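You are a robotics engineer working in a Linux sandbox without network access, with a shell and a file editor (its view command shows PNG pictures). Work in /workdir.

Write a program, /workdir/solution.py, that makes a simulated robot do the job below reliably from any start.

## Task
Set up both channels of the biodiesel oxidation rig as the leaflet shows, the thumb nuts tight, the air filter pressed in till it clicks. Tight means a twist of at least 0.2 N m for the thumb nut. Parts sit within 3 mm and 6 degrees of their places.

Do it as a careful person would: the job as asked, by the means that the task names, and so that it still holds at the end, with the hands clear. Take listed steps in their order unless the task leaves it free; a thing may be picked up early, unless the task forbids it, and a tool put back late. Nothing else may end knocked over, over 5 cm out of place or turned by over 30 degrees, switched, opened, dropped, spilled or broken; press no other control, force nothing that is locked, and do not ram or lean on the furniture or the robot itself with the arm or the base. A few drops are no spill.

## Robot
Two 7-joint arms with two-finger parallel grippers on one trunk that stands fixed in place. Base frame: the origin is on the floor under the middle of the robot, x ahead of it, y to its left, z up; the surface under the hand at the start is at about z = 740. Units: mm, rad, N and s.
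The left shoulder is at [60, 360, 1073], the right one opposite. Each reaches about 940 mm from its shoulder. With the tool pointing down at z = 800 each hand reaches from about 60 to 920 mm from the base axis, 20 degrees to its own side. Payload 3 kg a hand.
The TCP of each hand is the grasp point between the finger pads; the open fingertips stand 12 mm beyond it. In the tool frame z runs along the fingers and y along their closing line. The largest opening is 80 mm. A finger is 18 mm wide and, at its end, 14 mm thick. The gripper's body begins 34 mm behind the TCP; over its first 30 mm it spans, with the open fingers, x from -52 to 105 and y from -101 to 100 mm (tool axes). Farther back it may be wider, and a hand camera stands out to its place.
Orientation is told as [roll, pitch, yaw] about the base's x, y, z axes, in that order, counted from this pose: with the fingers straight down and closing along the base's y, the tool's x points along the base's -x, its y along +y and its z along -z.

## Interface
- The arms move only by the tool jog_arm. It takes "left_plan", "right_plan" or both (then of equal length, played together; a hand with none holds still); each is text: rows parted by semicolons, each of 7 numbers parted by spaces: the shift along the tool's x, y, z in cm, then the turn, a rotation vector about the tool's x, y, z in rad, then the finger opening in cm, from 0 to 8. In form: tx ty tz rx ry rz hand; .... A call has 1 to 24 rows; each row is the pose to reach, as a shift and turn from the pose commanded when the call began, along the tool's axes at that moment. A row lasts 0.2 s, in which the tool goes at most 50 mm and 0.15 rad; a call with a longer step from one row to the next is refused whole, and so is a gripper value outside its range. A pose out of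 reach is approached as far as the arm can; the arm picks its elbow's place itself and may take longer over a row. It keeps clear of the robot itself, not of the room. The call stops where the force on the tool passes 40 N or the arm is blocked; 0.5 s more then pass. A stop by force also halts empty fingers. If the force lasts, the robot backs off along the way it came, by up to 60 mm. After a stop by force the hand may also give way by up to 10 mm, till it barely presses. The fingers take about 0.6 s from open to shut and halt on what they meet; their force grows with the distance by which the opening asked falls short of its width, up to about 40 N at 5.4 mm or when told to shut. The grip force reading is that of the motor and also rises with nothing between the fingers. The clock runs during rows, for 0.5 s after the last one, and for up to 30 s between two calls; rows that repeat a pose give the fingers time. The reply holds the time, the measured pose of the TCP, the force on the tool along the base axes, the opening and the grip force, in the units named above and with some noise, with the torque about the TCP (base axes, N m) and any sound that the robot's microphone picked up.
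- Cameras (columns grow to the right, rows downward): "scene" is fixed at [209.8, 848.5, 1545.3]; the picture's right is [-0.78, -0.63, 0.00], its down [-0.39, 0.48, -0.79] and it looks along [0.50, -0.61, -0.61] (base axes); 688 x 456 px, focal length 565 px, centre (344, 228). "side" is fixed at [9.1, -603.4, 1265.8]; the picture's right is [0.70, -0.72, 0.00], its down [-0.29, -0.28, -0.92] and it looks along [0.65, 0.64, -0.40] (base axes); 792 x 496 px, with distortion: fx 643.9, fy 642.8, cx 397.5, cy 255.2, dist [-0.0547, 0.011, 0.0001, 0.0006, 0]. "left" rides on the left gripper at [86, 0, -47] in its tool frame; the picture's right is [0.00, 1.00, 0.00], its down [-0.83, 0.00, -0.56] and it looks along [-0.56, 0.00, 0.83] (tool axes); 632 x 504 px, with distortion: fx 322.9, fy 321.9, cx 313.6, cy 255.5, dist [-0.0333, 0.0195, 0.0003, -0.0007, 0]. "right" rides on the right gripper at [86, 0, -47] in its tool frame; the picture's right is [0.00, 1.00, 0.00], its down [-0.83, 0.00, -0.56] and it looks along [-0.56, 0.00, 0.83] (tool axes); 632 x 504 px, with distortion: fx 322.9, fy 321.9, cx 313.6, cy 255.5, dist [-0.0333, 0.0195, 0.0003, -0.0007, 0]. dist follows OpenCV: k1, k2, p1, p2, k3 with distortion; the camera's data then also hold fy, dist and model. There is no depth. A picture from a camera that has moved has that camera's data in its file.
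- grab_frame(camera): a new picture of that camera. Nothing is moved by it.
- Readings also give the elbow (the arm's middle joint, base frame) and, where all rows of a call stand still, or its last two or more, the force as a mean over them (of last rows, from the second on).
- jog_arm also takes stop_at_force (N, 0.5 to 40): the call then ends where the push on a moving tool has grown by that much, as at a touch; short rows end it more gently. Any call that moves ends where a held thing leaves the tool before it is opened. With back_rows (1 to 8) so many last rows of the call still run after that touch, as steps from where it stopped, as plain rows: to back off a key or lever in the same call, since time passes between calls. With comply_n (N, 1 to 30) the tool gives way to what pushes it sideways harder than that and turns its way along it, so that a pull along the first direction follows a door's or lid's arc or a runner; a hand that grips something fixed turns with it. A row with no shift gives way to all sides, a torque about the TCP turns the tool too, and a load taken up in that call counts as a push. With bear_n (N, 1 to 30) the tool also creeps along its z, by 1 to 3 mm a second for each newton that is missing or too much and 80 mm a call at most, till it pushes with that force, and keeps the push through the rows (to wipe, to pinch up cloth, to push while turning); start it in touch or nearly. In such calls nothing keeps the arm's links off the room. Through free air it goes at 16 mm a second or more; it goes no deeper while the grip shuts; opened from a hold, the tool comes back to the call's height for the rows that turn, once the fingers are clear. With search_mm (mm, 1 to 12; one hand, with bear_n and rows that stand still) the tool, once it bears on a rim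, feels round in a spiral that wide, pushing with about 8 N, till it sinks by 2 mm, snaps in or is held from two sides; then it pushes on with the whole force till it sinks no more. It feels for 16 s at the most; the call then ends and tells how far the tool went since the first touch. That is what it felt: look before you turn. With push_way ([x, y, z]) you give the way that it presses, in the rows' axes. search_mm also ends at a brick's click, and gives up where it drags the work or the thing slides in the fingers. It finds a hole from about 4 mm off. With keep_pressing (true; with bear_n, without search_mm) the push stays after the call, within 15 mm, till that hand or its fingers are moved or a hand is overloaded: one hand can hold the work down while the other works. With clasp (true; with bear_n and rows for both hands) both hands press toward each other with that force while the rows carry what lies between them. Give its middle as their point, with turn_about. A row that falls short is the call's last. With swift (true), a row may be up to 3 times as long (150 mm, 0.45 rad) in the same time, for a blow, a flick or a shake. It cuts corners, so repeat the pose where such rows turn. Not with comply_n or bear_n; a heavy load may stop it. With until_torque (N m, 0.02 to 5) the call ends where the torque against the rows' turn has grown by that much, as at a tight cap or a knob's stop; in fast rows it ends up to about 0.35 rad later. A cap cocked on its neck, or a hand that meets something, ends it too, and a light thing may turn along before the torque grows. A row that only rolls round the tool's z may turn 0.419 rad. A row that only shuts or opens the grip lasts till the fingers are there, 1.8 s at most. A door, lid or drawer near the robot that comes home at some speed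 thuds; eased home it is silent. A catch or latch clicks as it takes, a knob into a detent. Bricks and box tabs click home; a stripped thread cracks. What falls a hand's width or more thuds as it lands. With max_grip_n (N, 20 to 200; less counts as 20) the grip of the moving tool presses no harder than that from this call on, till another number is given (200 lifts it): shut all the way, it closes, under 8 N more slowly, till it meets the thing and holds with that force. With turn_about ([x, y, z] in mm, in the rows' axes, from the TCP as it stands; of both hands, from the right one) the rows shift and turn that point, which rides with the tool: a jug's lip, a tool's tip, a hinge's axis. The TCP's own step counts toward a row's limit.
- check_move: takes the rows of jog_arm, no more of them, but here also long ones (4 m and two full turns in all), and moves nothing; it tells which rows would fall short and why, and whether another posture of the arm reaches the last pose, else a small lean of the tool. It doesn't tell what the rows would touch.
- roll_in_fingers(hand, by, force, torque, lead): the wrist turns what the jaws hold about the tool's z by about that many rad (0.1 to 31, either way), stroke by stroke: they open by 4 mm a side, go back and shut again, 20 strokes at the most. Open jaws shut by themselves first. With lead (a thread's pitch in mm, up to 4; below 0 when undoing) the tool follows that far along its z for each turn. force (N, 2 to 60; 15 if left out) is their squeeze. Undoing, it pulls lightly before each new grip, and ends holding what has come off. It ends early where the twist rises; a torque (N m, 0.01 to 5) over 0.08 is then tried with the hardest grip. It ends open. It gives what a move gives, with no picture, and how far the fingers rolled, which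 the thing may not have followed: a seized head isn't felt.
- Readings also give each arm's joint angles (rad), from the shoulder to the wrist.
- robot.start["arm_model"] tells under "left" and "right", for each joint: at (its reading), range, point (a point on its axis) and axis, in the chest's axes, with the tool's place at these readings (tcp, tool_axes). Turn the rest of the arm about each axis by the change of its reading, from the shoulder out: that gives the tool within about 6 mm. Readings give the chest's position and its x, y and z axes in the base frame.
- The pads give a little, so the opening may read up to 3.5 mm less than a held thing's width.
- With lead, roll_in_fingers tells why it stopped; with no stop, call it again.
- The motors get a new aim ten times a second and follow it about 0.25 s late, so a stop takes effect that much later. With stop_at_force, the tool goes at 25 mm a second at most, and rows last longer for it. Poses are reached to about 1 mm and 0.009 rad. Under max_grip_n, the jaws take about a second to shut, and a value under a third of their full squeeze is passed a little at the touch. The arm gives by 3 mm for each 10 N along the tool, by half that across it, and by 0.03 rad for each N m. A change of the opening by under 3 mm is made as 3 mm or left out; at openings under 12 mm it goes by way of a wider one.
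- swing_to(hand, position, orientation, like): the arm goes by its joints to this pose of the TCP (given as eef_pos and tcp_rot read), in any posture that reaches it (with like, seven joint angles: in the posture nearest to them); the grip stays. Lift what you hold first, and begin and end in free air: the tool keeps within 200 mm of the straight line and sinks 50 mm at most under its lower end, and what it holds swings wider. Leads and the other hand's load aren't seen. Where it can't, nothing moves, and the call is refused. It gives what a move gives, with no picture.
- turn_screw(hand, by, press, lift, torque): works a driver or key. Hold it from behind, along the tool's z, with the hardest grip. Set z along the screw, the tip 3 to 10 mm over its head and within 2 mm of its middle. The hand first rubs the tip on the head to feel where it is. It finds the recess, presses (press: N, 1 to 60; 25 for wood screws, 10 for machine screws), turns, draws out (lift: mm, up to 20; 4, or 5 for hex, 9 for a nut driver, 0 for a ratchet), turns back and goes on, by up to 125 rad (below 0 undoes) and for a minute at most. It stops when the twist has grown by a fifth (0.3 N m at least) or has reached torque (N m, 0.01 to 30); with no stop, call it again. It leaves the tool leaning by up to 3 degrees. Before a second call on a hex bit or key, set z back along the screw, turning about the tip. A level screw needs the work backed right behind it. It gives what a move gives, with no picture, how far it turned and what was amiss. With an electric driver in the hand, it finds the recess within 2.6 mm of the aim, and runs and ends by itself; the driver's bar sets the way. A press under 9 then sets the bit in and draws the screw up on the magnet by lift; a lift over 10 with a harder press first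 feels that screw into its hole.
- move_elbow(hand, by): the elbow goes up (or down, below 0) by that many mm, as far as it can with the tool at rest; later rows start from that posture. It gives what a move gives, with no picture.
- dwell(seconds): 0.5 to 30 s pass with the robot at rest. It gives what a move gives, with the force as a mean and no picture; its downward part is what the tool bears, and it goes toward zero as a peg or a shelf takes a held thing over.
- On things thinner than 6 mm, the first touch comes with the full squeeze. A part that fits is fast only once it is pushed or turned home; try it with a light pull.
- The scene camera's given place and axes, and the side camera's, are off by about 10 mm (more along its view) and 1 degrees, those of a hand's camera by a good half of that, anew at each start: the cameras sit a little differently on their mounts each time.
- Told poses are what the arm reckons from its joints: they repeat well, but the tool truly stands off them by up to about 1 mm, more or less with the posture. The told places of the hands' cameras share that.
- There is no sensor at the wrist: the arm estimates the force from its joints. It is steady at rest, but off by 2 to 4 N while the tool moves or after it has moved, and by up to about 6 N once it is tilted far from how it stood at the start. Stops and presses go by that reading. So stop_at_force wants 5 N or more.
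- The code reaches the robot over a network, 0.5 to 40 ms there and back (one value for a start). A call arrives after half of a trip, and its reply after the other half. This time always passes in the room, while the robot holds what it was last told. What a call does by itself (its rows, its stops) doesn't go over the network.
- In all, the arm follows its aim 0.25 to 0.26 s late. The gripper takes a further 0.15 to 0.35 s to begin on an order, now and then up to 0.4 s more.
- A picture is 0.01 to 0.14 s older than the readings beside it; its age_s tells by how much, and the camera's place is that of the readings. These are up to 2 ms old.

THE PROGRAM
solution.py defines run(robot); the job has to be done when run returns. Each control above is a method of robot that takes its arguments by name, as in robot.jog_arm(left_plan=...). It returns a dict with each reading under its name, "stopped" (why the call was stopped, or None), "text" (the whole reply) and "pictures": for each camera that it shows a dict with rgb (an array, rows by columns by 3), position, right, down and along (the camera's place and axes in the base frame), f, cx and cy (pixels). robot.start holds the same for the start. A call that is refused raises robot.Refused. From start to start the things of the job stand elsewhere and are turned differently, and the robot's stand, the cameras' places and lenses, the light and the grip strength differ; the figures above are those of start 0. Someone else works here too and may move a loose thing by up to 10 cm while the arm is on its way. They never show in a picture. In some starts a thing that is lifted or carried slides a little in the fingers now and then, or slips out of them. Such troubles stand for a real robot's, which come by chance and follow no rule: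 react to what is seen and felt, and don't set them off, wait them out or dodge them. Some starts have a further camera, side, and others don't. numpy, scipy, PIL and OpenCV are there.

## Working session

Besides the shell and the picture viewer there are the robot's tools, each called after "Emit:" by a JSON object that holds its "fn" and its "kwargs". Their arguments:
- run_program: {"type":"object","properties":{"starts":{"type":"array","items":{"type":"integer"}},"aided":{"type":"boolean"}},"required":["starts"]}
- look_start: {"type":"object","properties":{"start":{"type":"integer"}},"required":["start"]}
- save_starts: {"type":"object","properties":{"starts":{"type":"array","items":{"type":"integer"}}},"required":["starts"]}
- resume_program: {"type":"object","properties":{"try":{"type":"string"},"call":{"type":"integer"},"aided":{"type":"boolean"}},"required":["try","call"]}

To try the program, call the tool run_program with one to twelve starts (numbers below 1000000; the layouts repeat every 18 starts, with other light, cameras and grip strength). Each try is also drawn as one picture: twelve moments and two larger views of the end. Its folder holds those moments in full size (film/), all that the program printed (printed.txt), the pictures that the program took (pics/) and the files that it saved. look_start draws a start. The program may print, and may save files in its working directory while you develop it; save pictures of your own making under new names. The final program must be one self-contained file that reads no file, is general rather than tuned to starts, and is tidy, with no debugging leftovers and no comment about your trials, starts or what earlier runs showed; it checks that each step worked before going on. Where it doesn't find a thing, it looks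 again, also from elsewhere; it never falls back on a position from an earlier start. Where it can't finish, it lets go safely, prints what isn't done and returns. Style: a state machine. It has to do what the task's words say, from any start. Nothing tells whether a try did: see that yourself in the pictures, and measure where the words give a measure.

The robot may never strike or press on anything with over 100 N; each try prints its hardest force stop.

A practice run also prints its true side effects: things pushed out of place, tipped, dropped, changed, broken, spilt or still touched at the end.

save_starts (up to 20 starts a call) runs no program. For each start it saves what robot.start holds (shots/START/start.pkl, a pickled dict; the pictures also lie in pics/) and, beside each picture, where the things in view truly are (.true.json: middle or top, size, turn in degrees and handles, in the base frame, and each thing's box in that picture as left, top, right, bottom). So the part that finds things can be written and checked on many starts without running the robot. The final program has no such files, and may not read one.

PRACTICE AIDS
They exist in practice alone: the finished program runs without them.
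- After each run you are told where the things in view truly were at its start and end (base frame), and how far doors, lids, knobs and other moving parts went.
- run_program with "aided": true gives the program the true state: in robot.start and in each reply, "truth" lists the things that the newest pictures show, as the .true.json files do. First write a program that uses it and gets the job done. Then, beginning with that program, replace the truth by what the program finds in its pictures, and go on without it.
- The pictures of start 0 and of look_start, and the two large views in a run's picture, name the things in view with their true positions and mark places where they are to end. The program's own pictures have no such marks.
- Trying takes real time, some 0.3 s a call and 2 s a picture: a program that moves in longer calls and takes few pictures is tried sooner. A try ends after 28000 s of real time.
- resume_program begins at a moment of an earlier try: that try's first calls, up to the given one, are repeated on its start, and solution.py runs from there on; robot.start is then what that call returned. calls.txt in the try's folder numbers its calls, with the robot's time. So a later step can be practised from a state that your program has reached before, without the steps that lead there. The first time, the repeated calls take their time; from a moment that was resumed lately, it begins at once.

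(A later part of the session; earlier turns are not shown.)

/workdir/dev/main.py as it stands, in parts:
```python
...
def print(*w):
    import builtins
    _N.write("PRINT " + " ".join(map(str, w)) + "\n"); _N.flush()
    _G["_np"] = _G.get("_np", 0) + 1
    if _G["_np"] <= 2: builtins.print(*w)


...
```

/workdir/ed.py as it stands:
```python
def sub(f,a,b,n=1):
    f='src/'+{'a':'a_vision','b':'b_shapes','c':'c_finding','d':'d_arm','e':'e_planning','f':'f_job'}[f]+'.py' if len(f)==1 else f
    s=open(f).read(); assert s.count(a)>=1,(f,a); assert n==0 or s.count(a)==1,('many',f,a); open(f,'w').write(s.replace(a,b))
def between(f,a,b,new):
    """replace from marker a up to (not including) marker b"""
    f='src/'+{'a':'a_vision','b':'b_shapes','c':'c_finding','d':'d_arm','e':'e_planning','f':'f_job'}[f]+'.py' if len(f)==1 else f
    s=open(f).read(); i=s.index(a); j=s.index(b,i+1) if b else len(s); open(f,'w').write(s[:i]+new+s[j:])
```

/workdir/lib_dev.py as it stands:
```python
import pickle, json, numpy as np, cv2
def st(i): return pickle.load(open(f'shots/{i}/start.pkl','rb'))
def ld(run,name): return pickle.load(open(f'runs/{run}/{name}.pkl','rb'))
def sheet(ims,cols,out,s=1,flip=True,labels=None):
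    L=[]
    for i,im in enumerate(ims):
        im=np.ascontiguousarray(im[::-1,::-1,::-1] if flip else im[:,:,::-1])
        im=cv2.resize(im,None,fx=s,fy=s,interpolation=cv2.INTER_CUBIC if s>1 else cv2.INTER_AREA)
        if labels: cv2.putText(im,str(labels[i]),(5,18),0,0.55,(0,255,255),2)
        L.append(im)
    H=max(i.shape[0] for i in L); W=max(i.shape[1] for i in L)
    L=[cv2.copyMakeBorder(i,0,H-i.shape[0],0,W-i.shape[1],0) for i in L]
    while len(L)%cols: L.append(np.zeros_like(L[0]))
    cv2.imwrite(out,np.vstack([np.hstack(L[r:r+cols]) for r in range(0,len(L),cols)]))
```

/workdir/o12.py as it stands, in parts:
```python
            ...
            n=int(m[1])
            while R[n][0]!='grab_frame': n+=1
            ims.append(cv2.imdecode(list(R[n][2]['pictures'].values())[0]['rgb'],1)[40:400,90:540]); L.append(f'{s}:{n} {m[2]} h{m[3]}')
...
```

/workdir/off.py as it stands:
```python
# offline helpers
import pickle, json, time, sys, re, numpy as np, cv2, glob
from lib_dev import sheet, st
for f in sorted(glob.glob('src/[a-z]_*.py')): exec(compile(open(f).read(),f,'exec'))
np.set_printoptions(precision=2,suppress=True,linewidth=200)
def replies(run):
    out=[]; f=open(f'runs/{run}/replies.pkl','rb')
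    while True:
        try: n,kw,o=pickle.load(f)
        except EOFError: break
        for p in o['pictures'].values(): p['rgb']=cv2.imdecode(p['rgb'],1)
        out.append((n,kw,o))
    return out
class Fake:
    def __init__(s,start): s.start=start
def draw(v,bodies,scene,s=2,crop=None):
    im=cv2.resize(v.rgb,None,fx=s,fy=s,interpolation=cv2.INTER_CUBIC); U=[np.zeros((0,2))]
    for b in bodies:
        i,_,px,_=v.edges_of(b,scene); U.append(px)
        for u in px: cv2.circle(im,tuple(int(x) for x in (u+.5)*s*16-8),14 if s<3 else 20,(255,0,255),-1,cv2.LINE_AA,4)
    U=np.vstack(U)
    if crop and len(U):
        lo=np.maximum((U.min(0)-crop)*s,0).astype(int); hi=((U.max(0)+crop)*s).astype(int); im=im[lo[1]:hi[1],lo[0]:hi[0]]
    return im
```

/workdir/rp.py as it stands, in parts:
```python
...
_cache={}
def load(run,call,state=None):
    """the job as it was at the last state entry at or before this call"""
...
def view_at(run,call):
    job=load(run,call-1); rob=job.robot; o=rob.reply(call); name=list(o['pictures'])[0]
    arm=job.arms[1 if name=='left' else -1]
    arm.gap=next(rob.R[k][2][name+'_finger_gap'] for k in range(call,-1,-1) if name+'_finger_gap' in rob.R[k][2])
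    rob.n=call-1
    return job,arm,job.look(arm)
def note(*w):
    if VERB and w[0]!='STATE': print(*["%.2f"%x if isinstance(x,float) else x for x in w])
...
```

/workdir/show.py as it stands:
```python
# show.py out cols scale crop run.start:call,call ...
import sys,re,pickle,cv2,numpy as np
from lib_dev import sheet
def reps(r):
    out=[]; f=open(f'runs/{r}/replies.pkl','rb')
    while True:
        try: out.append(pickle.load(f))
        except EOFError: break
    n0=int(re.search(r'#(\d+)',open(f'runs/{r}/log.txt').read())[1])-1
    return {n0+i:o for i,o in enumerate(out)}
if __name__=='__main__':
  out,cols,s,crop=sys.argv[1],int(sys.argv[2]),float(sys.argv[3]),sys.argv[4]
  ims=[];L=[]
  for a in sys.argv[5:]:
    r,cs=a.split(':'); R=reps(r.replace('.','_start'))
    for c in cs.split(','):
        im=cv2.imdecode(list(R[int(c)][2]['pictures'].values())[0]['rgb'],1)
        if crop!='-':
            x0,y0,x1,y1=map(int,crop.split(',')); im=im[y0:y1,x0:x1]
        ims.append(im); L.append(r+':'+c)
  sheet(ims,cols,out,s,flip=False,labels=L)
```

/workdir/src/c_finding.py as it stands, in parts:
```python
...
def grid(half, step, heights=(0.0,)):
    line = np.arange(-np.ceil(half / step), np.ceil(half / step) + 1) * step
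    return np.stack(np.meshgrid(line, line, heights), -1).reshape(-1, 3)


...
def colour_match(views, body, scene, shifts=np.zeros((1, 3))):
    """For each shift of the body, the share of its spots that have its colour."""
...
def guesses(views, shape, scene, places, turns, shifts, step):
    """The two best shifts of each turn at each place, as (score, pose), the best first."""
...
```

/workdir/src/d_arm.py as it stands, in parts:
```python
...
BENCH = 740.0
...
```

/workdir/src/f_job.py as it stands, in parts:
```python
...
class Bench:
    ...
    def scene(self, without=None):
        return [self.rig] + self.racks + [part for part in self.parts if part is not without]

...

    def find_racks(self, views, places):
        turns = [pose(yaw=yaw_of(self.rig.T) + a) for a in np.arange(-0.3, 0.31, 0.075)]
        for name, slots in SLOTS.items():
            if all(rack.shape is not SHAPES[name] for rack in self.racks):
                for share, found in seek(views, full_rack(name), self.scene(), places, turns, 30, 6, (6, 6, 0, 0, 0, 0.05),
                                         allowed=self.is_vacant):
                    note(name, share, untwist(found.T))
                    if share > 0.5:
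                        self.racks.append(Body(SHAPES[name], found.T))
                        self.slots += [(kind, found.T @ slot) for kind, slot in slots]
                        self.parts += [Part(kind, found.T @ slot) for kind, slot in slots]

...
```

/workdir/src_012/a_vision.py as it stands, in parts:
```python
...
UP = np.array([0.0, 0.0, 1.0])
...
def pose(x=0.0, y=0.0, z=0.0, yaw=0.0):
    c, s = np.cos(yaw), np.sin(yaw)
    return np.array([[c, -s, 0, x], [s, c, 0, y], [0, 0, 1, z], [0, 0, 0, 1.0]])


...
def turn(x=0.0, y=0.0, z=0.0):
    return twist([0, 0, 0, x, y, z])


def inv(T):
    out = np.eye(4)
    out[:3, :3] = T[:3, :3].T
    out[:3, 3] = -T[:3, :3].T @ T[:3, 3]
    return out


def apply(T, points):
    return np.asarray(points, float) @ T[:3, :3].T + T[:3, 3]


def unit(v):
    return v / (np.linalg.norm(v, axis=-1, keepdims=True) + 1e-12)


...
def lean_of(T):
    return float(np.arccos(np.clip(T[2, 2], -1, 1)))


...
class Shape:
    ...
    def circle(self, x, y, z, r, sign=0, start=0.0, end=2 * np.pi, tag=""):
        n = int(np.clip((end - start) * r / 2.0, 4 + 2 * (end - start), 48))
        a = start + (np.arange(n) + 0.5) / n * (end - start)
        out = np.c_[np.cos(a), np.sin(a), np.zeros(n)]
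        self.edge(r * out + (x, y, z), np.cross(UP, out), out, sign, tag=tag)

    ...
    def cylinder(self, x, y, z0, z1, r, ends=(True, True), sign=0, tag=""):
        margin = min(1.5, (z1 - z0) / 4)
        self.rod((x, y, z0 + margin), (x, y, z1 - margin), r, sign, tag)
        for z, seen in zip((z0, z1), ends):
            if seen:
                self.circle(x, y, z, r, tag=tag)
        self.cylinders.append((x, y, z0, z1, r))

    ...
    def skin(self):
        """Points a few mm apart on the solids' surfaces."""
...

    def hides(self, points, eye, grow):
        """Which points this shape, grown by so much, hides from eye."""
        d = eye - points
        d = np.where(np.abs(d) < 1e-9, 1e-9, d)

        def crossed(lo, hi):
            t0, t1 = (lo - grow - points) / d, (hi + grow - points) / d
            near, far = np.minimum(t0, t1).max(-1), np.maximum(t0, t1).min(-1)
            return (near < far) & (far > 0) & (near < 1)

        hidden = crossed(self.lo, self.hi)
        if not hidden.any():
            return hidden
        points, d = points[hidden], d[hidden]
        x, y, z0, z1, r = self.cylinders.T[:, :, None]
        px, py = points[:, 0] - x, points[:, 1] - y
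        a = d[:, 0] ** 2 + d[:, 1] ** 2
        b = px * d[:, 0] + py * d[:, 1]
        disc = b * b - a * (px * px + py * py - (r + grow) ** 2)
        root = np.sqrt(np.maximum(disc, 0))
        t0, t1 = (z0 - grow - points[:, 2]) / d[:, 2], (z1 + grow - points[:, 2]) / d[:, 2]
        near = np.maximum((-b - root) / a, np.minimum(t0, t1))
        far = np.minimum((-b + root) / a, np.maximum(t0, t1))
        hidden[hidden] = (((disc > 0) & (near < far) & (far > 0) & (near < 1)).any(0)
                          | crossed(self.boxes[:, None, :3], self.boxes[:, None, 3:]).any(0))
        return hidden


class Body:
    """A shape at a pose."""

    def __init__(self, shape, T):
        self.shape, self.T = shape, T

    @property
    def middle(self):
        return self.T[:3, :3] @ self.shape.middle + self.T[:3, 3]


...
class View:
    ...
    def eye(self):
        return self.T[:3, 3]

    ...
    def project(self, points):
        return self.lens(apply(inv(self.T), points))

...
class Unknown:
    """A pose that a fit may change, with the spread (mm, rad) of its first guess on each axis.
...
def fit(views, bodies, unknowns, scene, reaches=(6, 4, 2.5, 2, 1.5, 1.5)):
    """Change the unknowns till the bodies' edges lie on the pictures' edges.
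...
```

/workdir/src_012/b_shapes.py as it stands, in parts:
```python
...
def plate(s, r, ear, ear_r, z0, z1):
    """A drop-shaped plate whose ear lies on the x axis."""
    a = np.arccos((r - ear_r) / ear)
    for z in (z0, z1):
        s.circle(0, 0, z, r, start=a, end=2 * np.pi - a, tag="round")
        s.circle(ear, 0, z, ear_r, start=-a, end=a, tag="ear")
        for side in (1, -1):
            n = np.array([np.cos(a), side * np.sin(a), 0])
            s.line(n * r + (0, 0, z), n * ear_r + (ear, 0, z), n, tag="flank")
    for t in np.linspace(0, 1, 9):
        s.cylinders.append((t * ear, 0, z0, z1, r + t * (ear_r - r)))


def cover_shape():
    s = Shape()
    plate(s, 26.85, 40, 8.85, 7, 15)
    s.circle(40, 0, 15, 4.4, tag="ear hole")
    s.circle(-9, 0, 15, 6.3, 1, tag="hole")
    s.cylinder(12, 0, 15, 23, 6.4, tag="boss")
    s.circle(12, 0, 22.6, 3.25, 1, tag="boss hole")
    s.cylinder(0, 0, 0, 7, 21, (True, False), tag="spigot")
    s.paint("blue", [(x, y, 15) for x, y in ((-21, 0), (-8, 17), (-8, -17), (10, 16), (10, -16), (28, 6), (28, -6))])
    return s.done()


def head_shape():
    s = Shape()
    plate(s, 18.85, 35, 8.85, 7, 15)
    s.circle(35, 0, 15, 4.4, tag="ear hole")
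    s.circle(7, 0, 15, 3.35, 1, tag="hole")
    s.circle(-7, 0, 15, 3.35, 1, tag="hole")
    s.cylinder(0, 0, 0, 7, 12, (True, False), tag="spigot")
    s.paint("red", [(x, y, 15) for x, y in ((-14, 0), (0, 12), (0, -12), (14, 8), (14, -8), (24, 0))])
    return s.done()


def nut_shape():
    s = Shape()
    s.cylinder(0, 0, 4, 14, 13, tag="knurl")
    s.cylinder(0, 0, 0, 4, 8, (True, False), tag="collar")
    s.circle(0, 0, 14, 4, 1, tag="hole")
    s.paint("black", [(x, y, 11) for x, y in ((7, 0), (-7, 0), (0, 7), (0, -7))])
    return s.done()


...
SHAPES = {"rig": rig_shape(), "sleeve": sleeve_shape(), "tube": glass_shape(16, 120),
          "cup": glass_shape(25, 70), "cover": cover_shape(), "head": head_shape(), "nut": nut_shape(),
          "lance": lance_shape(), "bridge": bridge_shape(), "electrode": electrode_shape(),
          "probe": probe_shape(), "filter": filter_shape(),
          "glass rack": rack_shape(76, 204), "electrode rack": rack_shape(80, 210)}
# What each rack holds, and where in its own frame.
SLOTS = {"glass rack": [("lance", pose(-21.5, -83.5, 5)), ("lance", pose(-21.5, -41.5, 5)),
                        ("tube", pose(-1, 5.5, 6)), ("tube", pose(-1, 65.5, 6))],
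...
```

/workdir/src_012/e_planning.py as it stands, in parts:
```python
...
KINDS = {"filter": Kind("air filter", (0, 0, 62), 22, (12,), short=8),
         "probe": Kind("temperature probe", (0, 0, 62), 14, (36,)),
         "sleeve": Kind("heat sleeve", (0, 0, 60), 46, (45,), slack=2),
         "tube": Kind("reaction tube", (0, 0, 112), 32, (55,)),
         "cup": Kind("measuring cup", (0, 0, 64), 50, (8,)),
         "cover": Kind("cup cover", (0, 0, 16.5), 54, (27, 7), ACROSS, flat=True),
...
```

View /workdir/v/b.png

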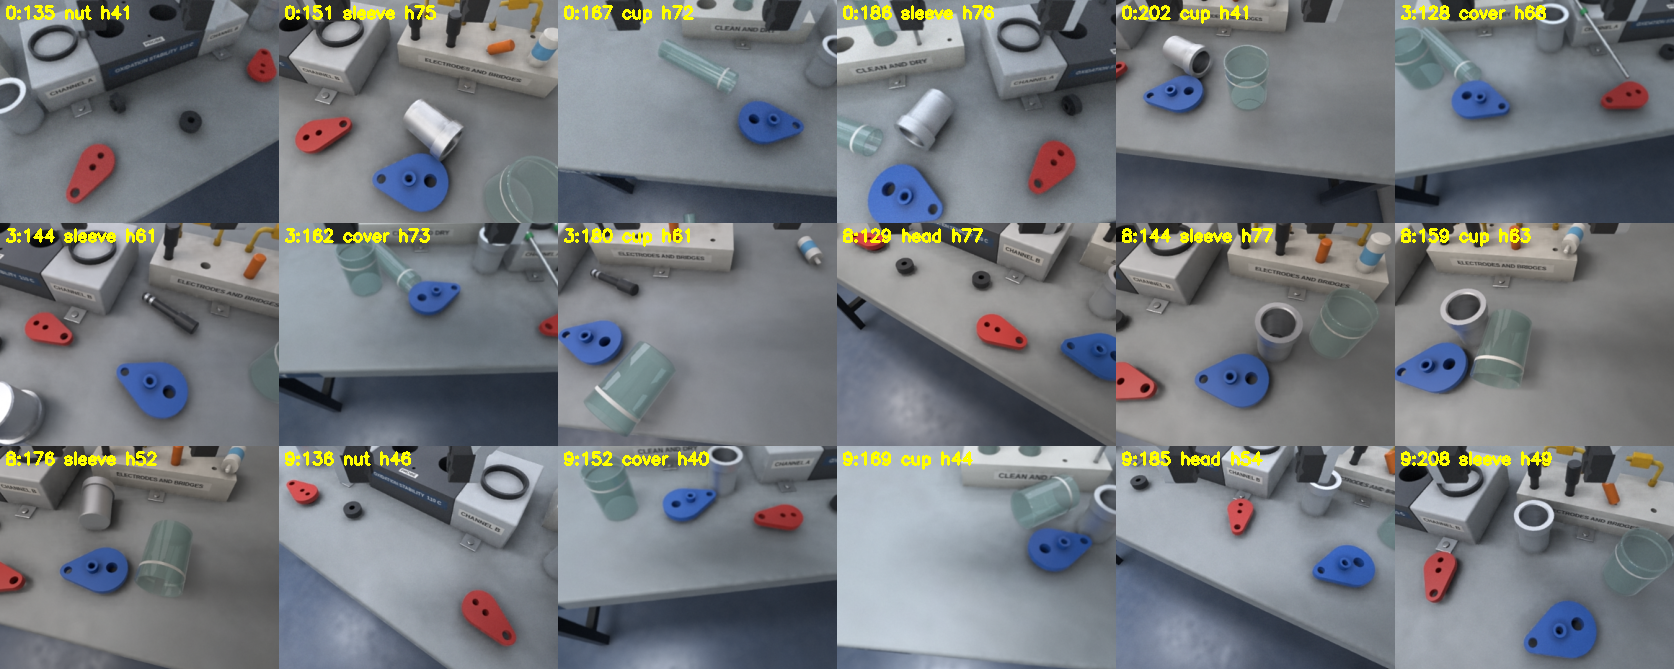

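View /workdir/v/a.png

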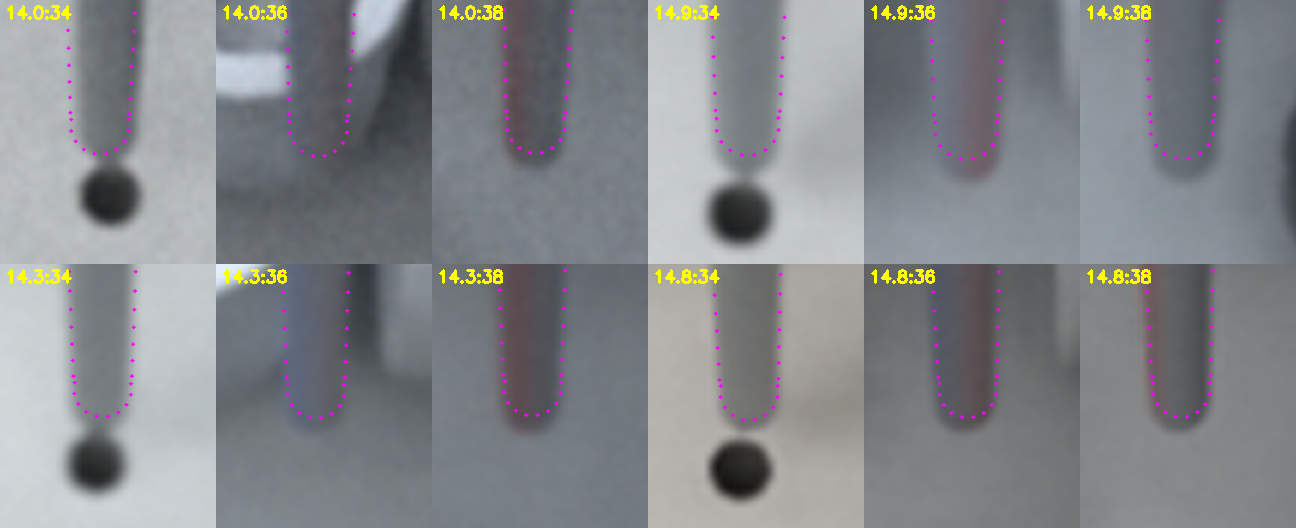

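```bash
cd /workdir && python3 - <<'E'
from ed import *
sub('b','''[("lance", pose(-21.5, -83.5, 5)), ("lance", pose(-21.5, -41.5, 5)),''','''[("lance", pose(-23.5, -83.5, 5) @ turn(y=0.022)), ("lance", pose(-23.5, -41.5, 5) @ turn(y=0.022)),''')
sub('b','''    s.cylinder(0, 0, 0, 7, 21, (True, False), tag="spigot")
''','''    s.cylinder(0, 0, 0, 7, 21, (True, False), tag="spigot")
    s.circle(-9, 0, 0, 6.3, 1)
    s.circle(12, 0, 0, 3.25, 1)
''')
sub('b','''    s.cylinder(0, 0, 0, 7, 12, (True, False), tag="spigot")
''','''    s.cylinder(0, 0, 0, 7, 12, (True, False), tag="spigot")
    s.circle(7, 0, 0, 3.35, 1)
    s.circle(-7, 0, 0, 3.35, 1)
''')
sub('b','''    s.circle(40, 0, 15, 4.4, tag="ear hole")
''','')
sub('b','''    s.circle(35, 0, 15, 4.4, tag="ear hole")
''','')
sub('b','''        s.circle(ear, 0, z, ear_r, start=-a, end=a, tag="ear")
''','''        s.circle(ear, 0, z, ear_r, start=-a, end=a, tag="ear")
        s.circle(ear, 0, z, 4.4, tag="ear hole")
''')
sub('b','''    s.circle(0, 0, 14, 4, 1, tag="hole")
''','''    s.circle(0, 0, 14, 4, 1, tag="hole")
    s.circle(0, 0, 0, 4, 1, tag="hole")
''')
sub('a','''    def hides(self, points, eye, grow):''','''    def contains(self, points):
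        x, y, z0, z1, r = self.cylinders.T[:, :, None]
        in_cylinders = (np.hypot(points[:, 0] - x, points[:, 1] - y) < r) & (points[:, 2] > z0) & (points[:, 2] < z1)
        in_boxes = ((points > self.boxes[:, None, :3]) & (points < self.boxes[:, None, 3:])).all(-1)
        return in_cylinders.any(0) | in_boxes.any(0)

    def hides(self, points, eye, grow):''')
sub('a','''class Body:''','''class Body:''')
open('src/c_finding.py','a').write('''

def resting_turns(shape, up):
    """Poses on a level at height 0, all round the vertical, in which this direction of the shape points up."""
    R = np.eye(4)
    R[:3, :3] = Rotation.align_vectors([UP], [unit(np.array(up, float))])[0].as_matrix()
    R = R @ pose(*-(shape.spots.mean(0) if shape.colour else shape.middle))
    reach = np.linalg.norm(apply(R, shape.skin)[:, :2], axis=1).max()
    yaws = np.linspace(0, 2 * np.pi, int(np.clip(0.8 * reach, 24, 60)), endpoint=False)
    return [pose(z=-apply(R, shape.skin)[:, 2].min(), yaw=yaw) @ R for yaw in yaws]


def room_axes(body, point):
    """The room's axes at this point, in the body's frame."""
    return inv(body.T) @ pose(*point)


def seek_fallen(views, shape, scene, places, ups, allowed):
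    """The best fit of a shape that lies with one of these directions up, as (share, body); or (0, None)."""
    found = [guess for up in ups for guess in guesses(views, shape, scene, places, resting_turns(shape, up), grid(28, 4), 6)]
    tried, best = [], (0.0, None)
    for score, T in sorted(found, key=lambda guess: -guess[0]):
        if len(tried) >= 12 or score < 0.06:
            break
        body = Body(shape, T)
        if any(np.linalg.norm((T - other)[:3, 3]) < 10 and np.linalg.norm((T - other)[:3, :3]) < 0.4 for other in tried) or not allowed(body):
            continue
        tried.append(T)
        free = Unknown([body], (4, 4, 1 if len(views) == 1 else 3, 0.1, 0.1, 0.15), room_axes(body, body.middle))
        (share,), (seen,) = fit(views, [body], [free], scene, (9, 7, 5, 3, 2, 1.5))
        note("  try", score, share, seen, body.middle, lean_of(body.T), np.arctan2(body.T[1, 2], body.T[0, 2]), colour_match(views, body, scene)[0])
        if share > best[0] and seen > 30 * len(views) and colour_match(views, body, scene)[0] > 0.3 and allowed(body):
            best = share, body
    return best
''')
sub('f','''    def find_racks(self''','''    def has_room_for(self, body):
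        """Whether a body lies over the bench's front part, and not inside anything known."""
        points = apply(body.T, body.shape.skin[::5])
        inside = sum(other.shape.contains(apply(inv(other.T), points)).sum() for other in self.scene())
        return inside < 0.12 * len(points) and apply(inv(self.rig.T), body.middle)[0] < 170

    def find_racks(self''')
E
cat > o14.py <<'E'
import rp,sys,re
from rp import *
import off
rp.VERB='-v' in sys.argv
RESTS={"cover":[(0.24,0,-0.97)],"head":[(0,0,-1)],"lance":[(0,1,0),(0,-1,0)],"bridge":[(0,1,0)],"sleeve":[(1,0,0),(0,0,-1)],"cup":[(1,0,0),(0,0,-1)],"nut":[(1,0,0),(0,0,-1)]}
ims=[];L=[]
for a in sys.argv[1:]:
    if a[0]=='-': continue
    run,call,name=a.split(':'); call=int(call)
    V=[]
    for c in (call,call+2,call+4):
        try:
            rp.VERB=False; job,arm,v=view_at(run,c); V.append(v)
            if c==call: job0=job
        except Exception as e: pass
    rp.VERB='-v' in sys.argv
    b=job0.bench; spot=job0.spot; t=time.time(); ups=RESTS.get(name,[(1,0,0)])
    places=[(x,y,BENCH) for x,y,_ in spot+grid(180,60)]
    s1,body=seek_fallen(V[:1],SHAPES[name],b.scene(),places,ups,b.has_room_for); t1=time.time()-t
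    s2=0
    if body is not None:
        m1=body.middle
        s2,body2=seek_fallen(V,SHAPES[name],b.scene(),[(*apply(body.T,body.shape.spots.mean(0) if body.shape.colour else body.shape.middle)[:2],BENCH)],ups,b.has_room_for)
        body=body2 or body
        tr=[t for t in job0.robot.R[call][2].get('truth',[]) if t['name']==KINDS[name].title] if isinstance(job0.robot.R[call][2].get('truth',[]),list) else []
        tr=min(tr,key=lambda t:np.linalg.norm(t['centre']-body.middle),default=None)
        print(a,'%.2f %.2f'%(s1,s2),'%.1fs'%t1,m1.round(),body.middle.round(1),'lean %.0f'%np.degrees(lean_of(body.T)),tr and (tr['centre'],tr['tilt']))
        im=draw(V[0],[body],b.scene(),3,15); ims.append(cv2.resize(im,None,fx=300/max(im.shape),fy=300/max(im.shape),interpolation=cv2.INTER_AREA)); L.append(a[2:])
    else: print(a,'none','%.1fs'%t1)
sheet(ims,5,'v/a.png',1,labels=L)
E
python3 o14.py 014.0:120:tube 014.3:113:tube 014.3:70:electrode 014.3:98:filter 014.9:105:filter 014.0:135:nut 014.0:151:sleeve 014.0:186:sleeve 014.8:176:sleeve 014.3:144:sleeve 014.3:180:cup 014.8:159:cup 014.9:169:cup 012.10:158:cover 012.2:141:cup
```

```text
014.0:120:tube 0.43 0.38 1.4s [701. 388. 756.] [663.2 411.7 755.5] lean 90 ([662.0, 413.0, 756.0], 90)
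014.3:113:tube 0.45 0.31 1.2s [701. 369. 756.] [698.8 362.9 753.4] lean 87 ([666.0, 393.0, 756.0], 90)
014.3:70:electrode 0.55 0.34 1.3s [ 722. -274.  749.] [ 722.6 -282.3  750.5] lean 90 ([695.0, -179.0, 748.0], 87)
014.3:98:filter 0.76 0.82 0.4s [ 791. -478.  751.] [ 782.4 -480.5  750.7] lean 89 None
014.9:105:filter 0.83 0.89 0.3s [ 702. -404.  751.] [ 702.2 -403.5  751.4] lean 91 None
014.0:135:nut 0.51 0.44 1.8s [600. 291. 753.] [581.  280.7 751.8] lean 93 None
014.0:151:sleeve 0.56 0.26 2.9s [ 535. -191.  763.] [ 512.  -180.9  765.6] lean 90 ([642.0, -216.0, 762.0], 86)
014.0:186:sleeve 0.96 0.30 2.9s [485. 210. 763.] [476.6 203.  762.9] lean 90 ([648.0, 299.0, 762.0], 86)
014.8:176:sleeve 0.65 0.29 2.9s [481. -88. 763.] [481.1 -88.2 763. ] lean 90 ([672.0, -171.0, 762.0], 86)
014.3:144:sleeve 0.16 0.79 3.2s [521. -37. 768.] [526.6 -72.5 767.9] lean 179 ([528.0, -75.0, 769.0], 180)
014.3:180:cup 0.56 0.60 0.7s [ 545. -253.  765.] [ 546.3 -254.   765.1] lean 90 ([549.0, -255.0, 765.0], 90)
014.8:159:cup 0.71 0.61 0.8s [ 609. -275.  765.] [ 609.8 -274.6  764.4] lean 90 ([609.0, -274.0, 765.0], 90)
014.9:169:cup 0.43 0.53 0.8s [689. 330. 765.] [689.1 329.5 764.8] lean 90 ([689.0, 332.0, 765.0], 90)
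012.10:158:cover 0.93 0.81 0.4s [ 560. -252.  752.] [ 560.6 -252.2  751.7] lean 167 None
012.2:141:cup 0.66 0.50 0.6s [ 626. -147.  765.] [ 618.6 -143.1  764.2] lean 88 None
```

View /workdir/v/a.png

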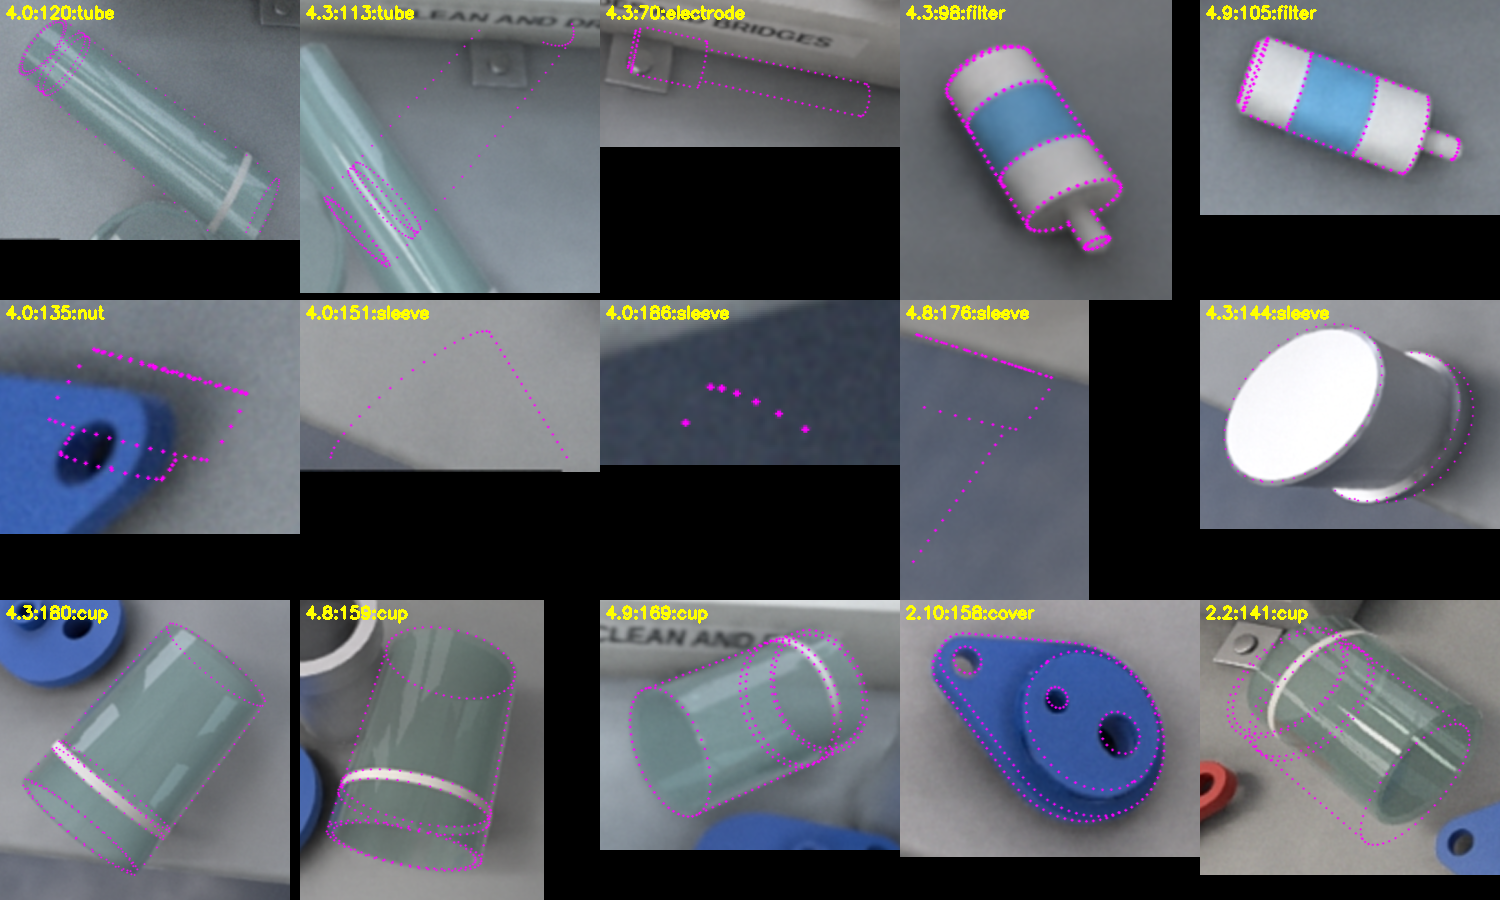

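```bash
cd /workdir && python3 - <<'E'
from ed import *
between('c','def seek_fallen(',None,'''def seek_fallen(view, shape, scene, places, ups, allowed):
    """The best fit of a shape that lies with one of these directions up, as (share, body); or (0, None)."""
    places = np.array(places, float)
    places = places[view.inside(view.project(places), -20)]
    found = [guess for up in ups for guess in guesses([view], shape, scene, places, resting_turns(shape, up), grid(28, 4), 5)]
    tried, most, best = [], 0.0, (0.0, None)
    for score, T in sorted(found, key=lambda guess: -guess[0]):
        if len(tried) >= 80 or score < 0.05:
            break
        body = Body(shape, T)
        if not view.inside(view.project(body.middle), 10) or not allowed(body) or any(
                np.linalg.norm((T - other)[:3, 3]) < 8 and np.linalg.norm((T - other)[:3, :3]) < 0.3 for other in tried):
            continue
        tried.append(T)
        free = Unknown([body], (4, 4, 0.7, 0.04, 0.04, 0.15), room_axes(body, body.middle))
        (share,), (seen,) = fit([view], [body], [free], scene, (9, 7, 5, 3, 2, 1.5))
        evidence = (share - 0.2) * np.sqrt(seen)
        note("  try", len(tried), score, share, seen, evidence, body.middle, lean_of(body.T), np.arctan2(body.T[1, 2], body.T[0, 2]), colour_match([view], body, scene)[0]) if evidence > most * 0.8 else None
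        if evidence > most and seen > 40 and colour_match([view], body, scene)[0] > 0.3 and allowed(body):
            most, best = evidence, (share, body)
    return best
''')
E
cat > o14.py <<'E'
import rp,sys,re
from rp import *
import off
RESTS={"cover":[(0.24,0,-0.97)],"head":[(0,0,-1)],"lance":[(0,1,0),(0,-1,0)],"bridge":[(0,1,0)],"sleeve":[(1,0,0.067),(0,0,-1)],"cup":[(1,0,0),(0,0,-1)],"nut":[(1,0,0),(0,0,-1)]}
ims=[];L=[]
for a in sys.argv[1:]:
    if a[0]=='-': continue
    run,call,name=a.split(':'); call=int(call); out=''
    for c in (call,call+2,call+4):
        rp.VERB=False
        if reps(run.replace('.','_start'))[c][0]!='grab_frame' if run.replace('.','_start') not in rp._cache else rp._cache[run.replace('.','_start')][0][c][0]!='grab_frame': break
        job,arm,v=view_at(run,c)
        rp.VERB='-v' in sys.argv
        b=job.bench; spot=job.spot; t=time.time(); ups=RESTS.get(name,[(1,0,0)])
        places=[(x,y,BENCH) for x,y,_ in spot+grid(180,60)]
        s1,body=seek_fallen(v,SHAPES[name],b.scene(),places,ups,b.has_room_for); t1=time.time()-t
        if body is None: out+=' | none'; continue
        tr=[t for t in job.robot.R[c][2].get('truth',[]) if t['name']==KINDS[name].title and t['tilt']>10]
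        tr=min(tr,key=lambda t:np.linalg.norm(t['centre']-body.middle),default=None)
        out+=' | %.2f %.0fs %s l%.0f a%.2f %s'%(s1,t1,body.middle[:2].round(),np.degrees(lean_of(body.T)),np.arctan2(body.T[1, 2], body.T[0, 2]),'err %.0f'%np.linalg.norm(tr['centre']-body.middle) if tr else '')
        im=draw(v,[body],b.scene(),3,15); ims.append(cv2.resize(im,None,fx=200/max(im.shape),fy=200/max(im.shape),interpolation=cv2.INTER_AREA)); L.append(a[2:6]+':%d %.2f'%(c,s1))
    print(a,out)
sheet(ims,8,'v/a.png',1,labels=L)
E
python3 o14.py 014.0:120:tube 014.3:113:tube 014.3:70:electrode 014.0:135:nut 014.0:151:sleeve 014.0:186:sleeve 014.8:176:sleeve 014.9:169:cup
```

```text
014.0:120:tube  | 0.45 2s [632. 444.] l90 a-0.79 err 43 | 0.69 2s [663. 411.] l90 a-2.11 err 2 | 0.51 2s [664. 411.] l89 a-2.12 err 2
014.3:113:tube  | 0.44 2s [684. 359.] l90 a2.08 err 39 | 0.46 3s [664. 394.] l86 a-2.43 err 2 | 0.43 2s [665. 395.] l90 a0.65 err 2
014.3:70:electrode  | 0.53 2s [ 722. -273.] l90 a1.60 err 98 | 0.58 2s [ 690. -177.] l90 a-1.88 err 6 | 0.84 2s [ 692. -178.] l90 a-1.95 err 3
014.0:135:nut  | 0.67 2s [634. 121.] l90 a-1.44  | 0.95 2s [634. 120.] l91 a-1.46  | 0.86 3s [635. 121.] l90 a-1.47 
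014.0:151:sleeve  | 0.58 4s [ 638. -217.] l87 a-2.02 err 4 | 0.78 3s [ 641. -218.] l86 a-2.05 err 2 | 0.50 4s [ 870. -357.] l86 a-0.85 err 268
014.0:186:sleeve  | 0.73 4s [648. 298.] l86 a2.44 err 1 | 0.49 4s [863. 391.] l180 a1.69 err 234 | 0.66 4s [465. 265.] l89 a-0.95 err 186
014.8:176:sleeve  | 0.86 4s [ 672. -173.] l85 a0.23 err 2 | 0.59 4s [ 442. -263.] l90 a0.93 err 247 | 0.61 4s [ 812. -113.] l87 a-1.68 err 152
014.9:169:cup  | 0.57 2s [689. 330.] l89 a-1.01 err 2 | 0.43 2s [854. 454.] l90 a2.33 err 205 | 0.54 2s [689. 328.] l90 a-1.03 err 4
```

View /workdir/v/a.png

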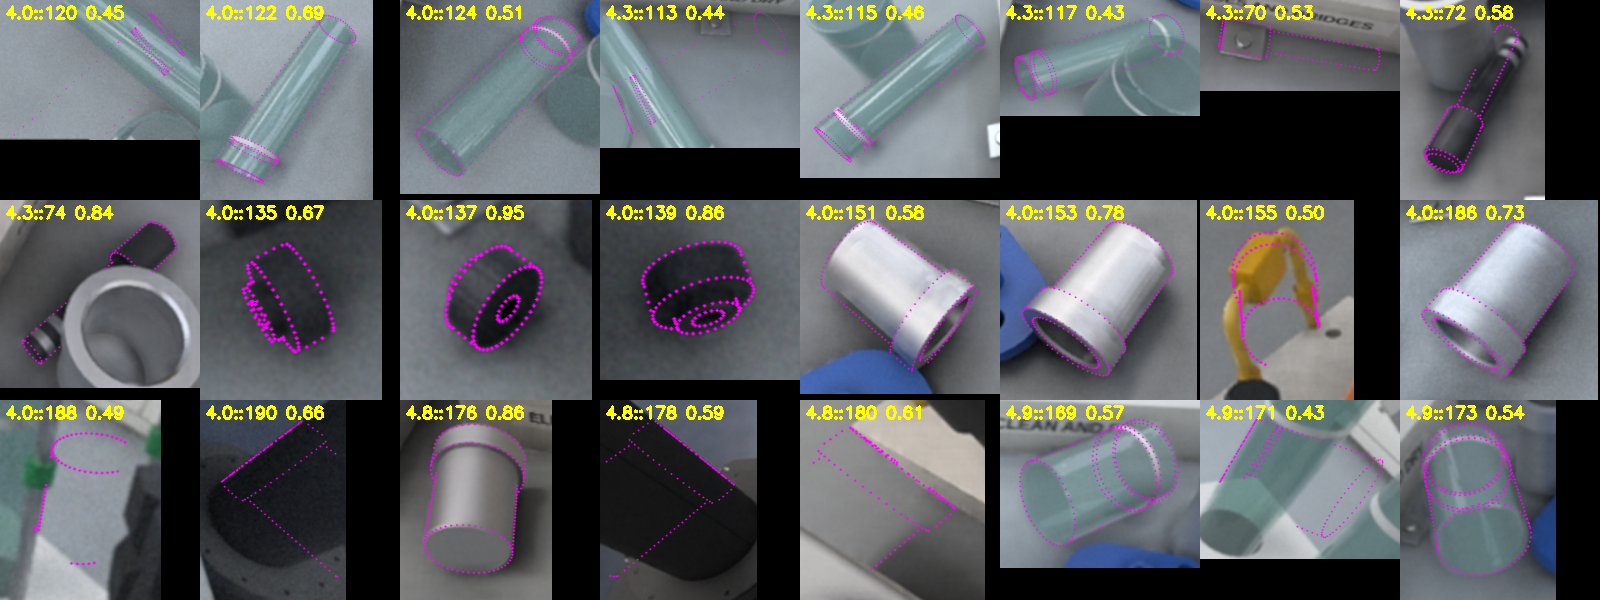

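```bash
cd /workdir && python3 - <<'E'
from ed import *
between('c','def seek_fallen(',None,'''def seek_fallen(views, shape, scene, places, ups, allowed):
    """The best fit of a shape that lies with one of these directions up, as (share, body); or (0, None)."""
    def is_shown(point):
        return sum(view.inside(view.project(point)) for view in views) >= 2

    places = [place for place in places if is_shown(place)]
    found = [guess for up in ups for guess in guesses(views, shape, scene, places, resting_turns(shape, up), grid(28, 4), 5)]
    tried, most, best = [], 0.0, (0.0, None)
    for score, T in sorted(found, key=lambda guess: -guess[0]):
        if len(tried) >= 60 or score < 0.05:
            break
        body = Body(shape, T)
        if not is_shown(body.middle) or not allowed(body) or any(
                np.linalg.norm((T - other)[:3, 3]) < 8 and np.linalg.norm((T - other)[:3, :3]) < 0.3 for other in tried):
            continue
        tried.append(T)
        free = Unknown([body], (4, 4, 1.5, 0.06, 0.06, 0.15), room_axes(body, body.middle))
        (share,), (seen,) = fit(views, [body], [free], scene, (9, 7, 5, 3, 2, 1.5))
        colour = colour_match(views, body, scene)[0]
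        evidence = (share - 0.2) * np.sqrt(seen) * min(0.4 + colour, 1)
        note("  try", len(tried), score, share, seen, evidence, body.middle, lean_of(body.T), np.arctan2(body.T[1, 2], body.T[0, 2]), colour) if evidence > most * 0.7 and share > 0.3 else None
        if evidence > most and seen > 80 and colour > 0.3 and allowed(body):
            most, best = evidence, (share, body)
    return best
''')
sub('f','''apply(inv(self.rig.T), body.middle)[0] < 170''','''-220 < apply(inv(self.rig.T), body.middle)[0] < 170''')
E
cat > o14.py <<'E'
import rp,sys,re
from rp import *
import off
RESTS={"cover":[(0.24,0,-0.97)],"head":[(0,0,-1)],"lance":[(0,1,0),(0,-1,0)],"bridge":[(0,1,0)],"sleeve":[(1,0,0.067),(0,0,-1)],"cup":[(1,0,0),(0,0,-1)],"nut":[(1,0,0),(0,0,-1)]}
ims=[];L=[]
for a in sys.argv[1:]:
    if a[0]=='-': continue
    run,call,name=a.split(':'); call=int(call); V=[]
    rp.VERB=False; job=load(run,call-1); R=job.robot.R
    for c in (call,call+2,call+4):
        if c in R and R[c][0]=='grab_frame': job,arm,v=view_at(run,c); V.append(v); c0=c
    rp.VERB='-v' in sys.argv
    b=job.bench; spot=job.spot; t=time.time(); ups=RESTS.get(name,[(1,0,0)])
    places=[(x,y,BENCH) for x,y,_ in spot+grid(180,60)]
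    s1,body=seek_fallen(V,SHAPES[name],b.scene(),places,ups,b.has_room_for); t1=time.time()-t
    if body is None: print(a,len(V),'none'); continue
    tr=[t for t in R[c0][2].get('truth',[]) if t['name']==KINDS[name].title and t['tilt']>10]
    tr=min(tr,key=lambda t:np.linalg.norm(t['centre']-body.middle),default=None)
    print(a,len(V),'%.2f %.0fs %s l%.0f a%.2f %s'%(s1,t1,body.middle.round(),np.degrees(lean_of(body.T)),np.arctan2(body.T[1, 2], body.T[0, 2]),'err %.0f'%np.linalg.norm(tr['centre']-body.middle) if tr else ''))
E
python3 o14.py 014.0:120:tube 014.3:113:tube 014.3:70:electrode 014.3:98:filter 014.9:105:filter 014.0:135:nut 014.0:151:sleeve 014.0:186:sleeve 014.8:176:sleeve 014.3:144:sleeve 014.3:180:cup 014.8:159:cup 014.9:169:cup 012.10:158:cover 012.2:141:cup & 
(echo negatives; python3 o14.py 014.0:77:tube 014.0:63:electrode 014.9:63:electrode 014.8:56:filter 014.9:136:nut 014.8:129:nut 014.0:135:sleeve 014.8:70:sleeve 014.9:120:sleeve 014.9:120:cup 014.9:120:tube 014.8:70:cup 014.8:129:cover 014.8:129:head 014.9:120:lance 014.9:77:bridge 014.9:77:probe) > v/neg.txt; wait; cat v/neg.txt
```

```text
014.0:120:tube 3 0.52 8s [663. 412. 755.] l90 a-2.12 err 2
014.3:113:tube 3 0.40 7s [664. 395. 757.] l88 a-2.51 err 3
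014.3:70:electrode 3 0.77 6s [ 692. -178.  748.] l88 a-1.95 err 3
014.3:98:filter 3 0.66 3s [ 792. -478.  751.] l89 a-2.94 
014.9:105:filter 3 0.89 2s [ 702. -404.  751.] l91 a1.22 
014.0:135:nut 3 0.52 7s [635. 117. 752.] l90 a1.59 
014.0:151:sleeve 3 0.77 11s [ 641. -218.  762.] l87 a-2.05 err 2
014.0:186:sleeve 3 0.76 10s [649. 298. 762.] l86 a2.44 err 1
014.8:176:sleeve 3 0.82 11s [ 673. -173.  762.] l86 a0.22 err 1
014.3:144:sleeve 3 0.79 12s [527. -73. 768.] l179 a-1.92 err 3
014.3:180:cup 3 0.61 5s [ 546. -254.  765.] l90 a2.63 err 3
014.8:159:cup 3 0.61 5s [ 610. -275.  764.] l90 a3.10 err 1
014.9:169:cup 3 0.54 7s [689. 330. 765.] l90 a-1.02 err 2
012.10:158:cover 3 0.81 4s [ 561. -252.  752.] l167 a1.57 
012.2:141:cup 3 0.50 5s [ 619. -143.  764.] l88 a1.17 
negatives
014.0:77:tube 3 none
014.0:63:electrode 3 0.37 5s [ 700. -126.  749.] l89 a-0.55 
014.9:63:electrode 3 0.59 6s [ 702. -120.  749.] l91 a3.11 
014.8:56:filter 3 none
014.9:136:nut 3 0.46 7s [657. -69. 747.] l180 a-2.53 
014.8:129:nut 3 0.39 8s [ 745. -115.  753.] l90 a-1.43 
014.0:135:sleeve 3 0.52 11s [ 814. -101.  762.] l88 a0.57 
014.8:70:sleeve 3 0.42 12s [ 777. -380.  762.] l90 a1.57 
014.9:120:sleeve 3 0.32 11s [602. 376. 762.] l89 a0.80 
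014.9:120:cup 3 none
014.9:120:tube 3 0.21 9s [850. 227. 756.] l89 a-2.02 
014.8:70:cup 3 none
014.8:129:cover 3 none
014.8:129:head 3 0.61 2s [552. -95. 753.] l179 a-1.12 
014.9:120:lance 3 none
014.9:77:bridge 3 0.38 5s [ 825. -359.  745.] l89 a2.37 
014.9:77:probe 3 none
```

```bash
cd /workdir && python3 o14.py -v 014.0:135:nut 014.9:63:electrode 014.3:70:electrode 014.3:113:tube 014.0:135:sleeve | cut -c1-130 | tail -32
```

```text
  try 34 0.52 0.53 20.00 1.48 [707.6  257.89 753.11] 1.57 1.05 1.00
  try 37 0.50 0.52 287.00 5.37 [634.58 117.19 752.  ] 1.57 1.59 1.00
014.0:135:nut 3 0.52 9s [635. 117. 752.] l90 a1.59 
  try 1 0.57 0.59 85.00 3.61 [ 701.8  -120.02  748.61] 1.59 3.11 1.00
  try 3 0.53 0.65 79.00 4.03 [ 727.72 -122.2   748.78] 1.55 -0.10 1.00
  try 7 0.46 0.64 79.00 3.87 [ 727.41 -122.21  748.71] 1.59 -0.05 1.00
  try 8 0.44 0.54 80.00 3.02 [ 705.2  -120.51  748.34] 1.56 -0.14 0.80
  try 20 0.30 0.48 84.00 2.59 [ 703.47 -122.02  748.72] 1.57 -0.07 1.00
  try 28 0.27 0.49 91.00 2.80 [ 702.74 -120.08  748.8 ] 1.56 -0.38 0.75
014.9:63:electrode 3 0.59 7s [ 702. -120.  749.] l91 a3.11 
  try 2 0.39 0.57 363.00 7.02 [ 695.21 -179.66  748.67] 1.55 -2.06 0.96
  try 10 0.31 0.77 341.00 10.46 [ 691.91 -178.11  748.16] 1.54 -1.95 1.00
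  try 11 0.30 0.70 333.00 9.17 [ 691.48 -177.88  748.65] 1.55 -1.93 1.00
014.3:70:electrode 3 0.77 7s [ 692. -178.  748.] l88 a-1.95 err 3
  try 2 0.40 0.32 713.00 2.54 [608.34 410.27 754.97] 1.59 -0.80 0.38
  try 4 0.38 0.33 719.00 2.71 [609.81 411.76 755.34] 1.60 -0.84 0.38
  try 5 0.33 0.33 722.00 2.77 [610.45 412.43 755.22] 1.59 -0.87 0.38
  try 10 0.26 0.31 691.00 2.17 [709.44 374.31 756.31] 1.58 2.17 0.38
  try 11 0.24 0.32 825.00 3.53 [674.73 401.94 755.7 ] 1.57 0.65 1.00
  try 14 0.22 0.40 739.00 5.51 [664.39 394.8  756.88] 1.54 -2.51 0.90
014.3:113:tube 3 0.40 7s [664. 395. 757.] l88 a-2.51 err 3
  try 1 0.48 0.37 135.00 1.97 [702.31 235.05 761.33] 1.52 -1.49 1.00
  try 5 0.43 0.44 89.00 2.31 [714.04 258.99 761.63] 1.51 -2.56 1.00
  try 6 0.43 0.45 114.00 2.64 [696.72 235.48 761.4 ] 1.54 1.59 1.00
  try 8 0.43 0.54 72.00 2.85 [ 810.92 -119.69  761.53] 1.50 0.57 1.00
  try 10 0.39 0.46 80.00 2.30 [714.09 256.   761.66] 1.52 -2.72 1.00
  try 14 0.37 0.34 141.00 1.64 [710.31 286.48 761.2 ] 1.54 -1.88 1.00
  try 17 0.35 0.35 121.00 1.64 [708.48 268.91 761.26] 1.50 -1.99 1.00
  try 18 0.34 0.52 85.00 2.92 [ 814.24 -101.25  761.84] 1.53 0.57 1.00
  try 19 0.33 0.42 87.00 2.10 [715.79 262.44 761.2 ] 1.56 -2.47 1.00
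  try 20 0.32 0.40 131.00 2.33 [701.85 235.91 761.73] 1.51 1.59 1.00
014.0:135:sleeve 3 0.52 11s [ 814. -101.  762.] l88 a0.57 
```

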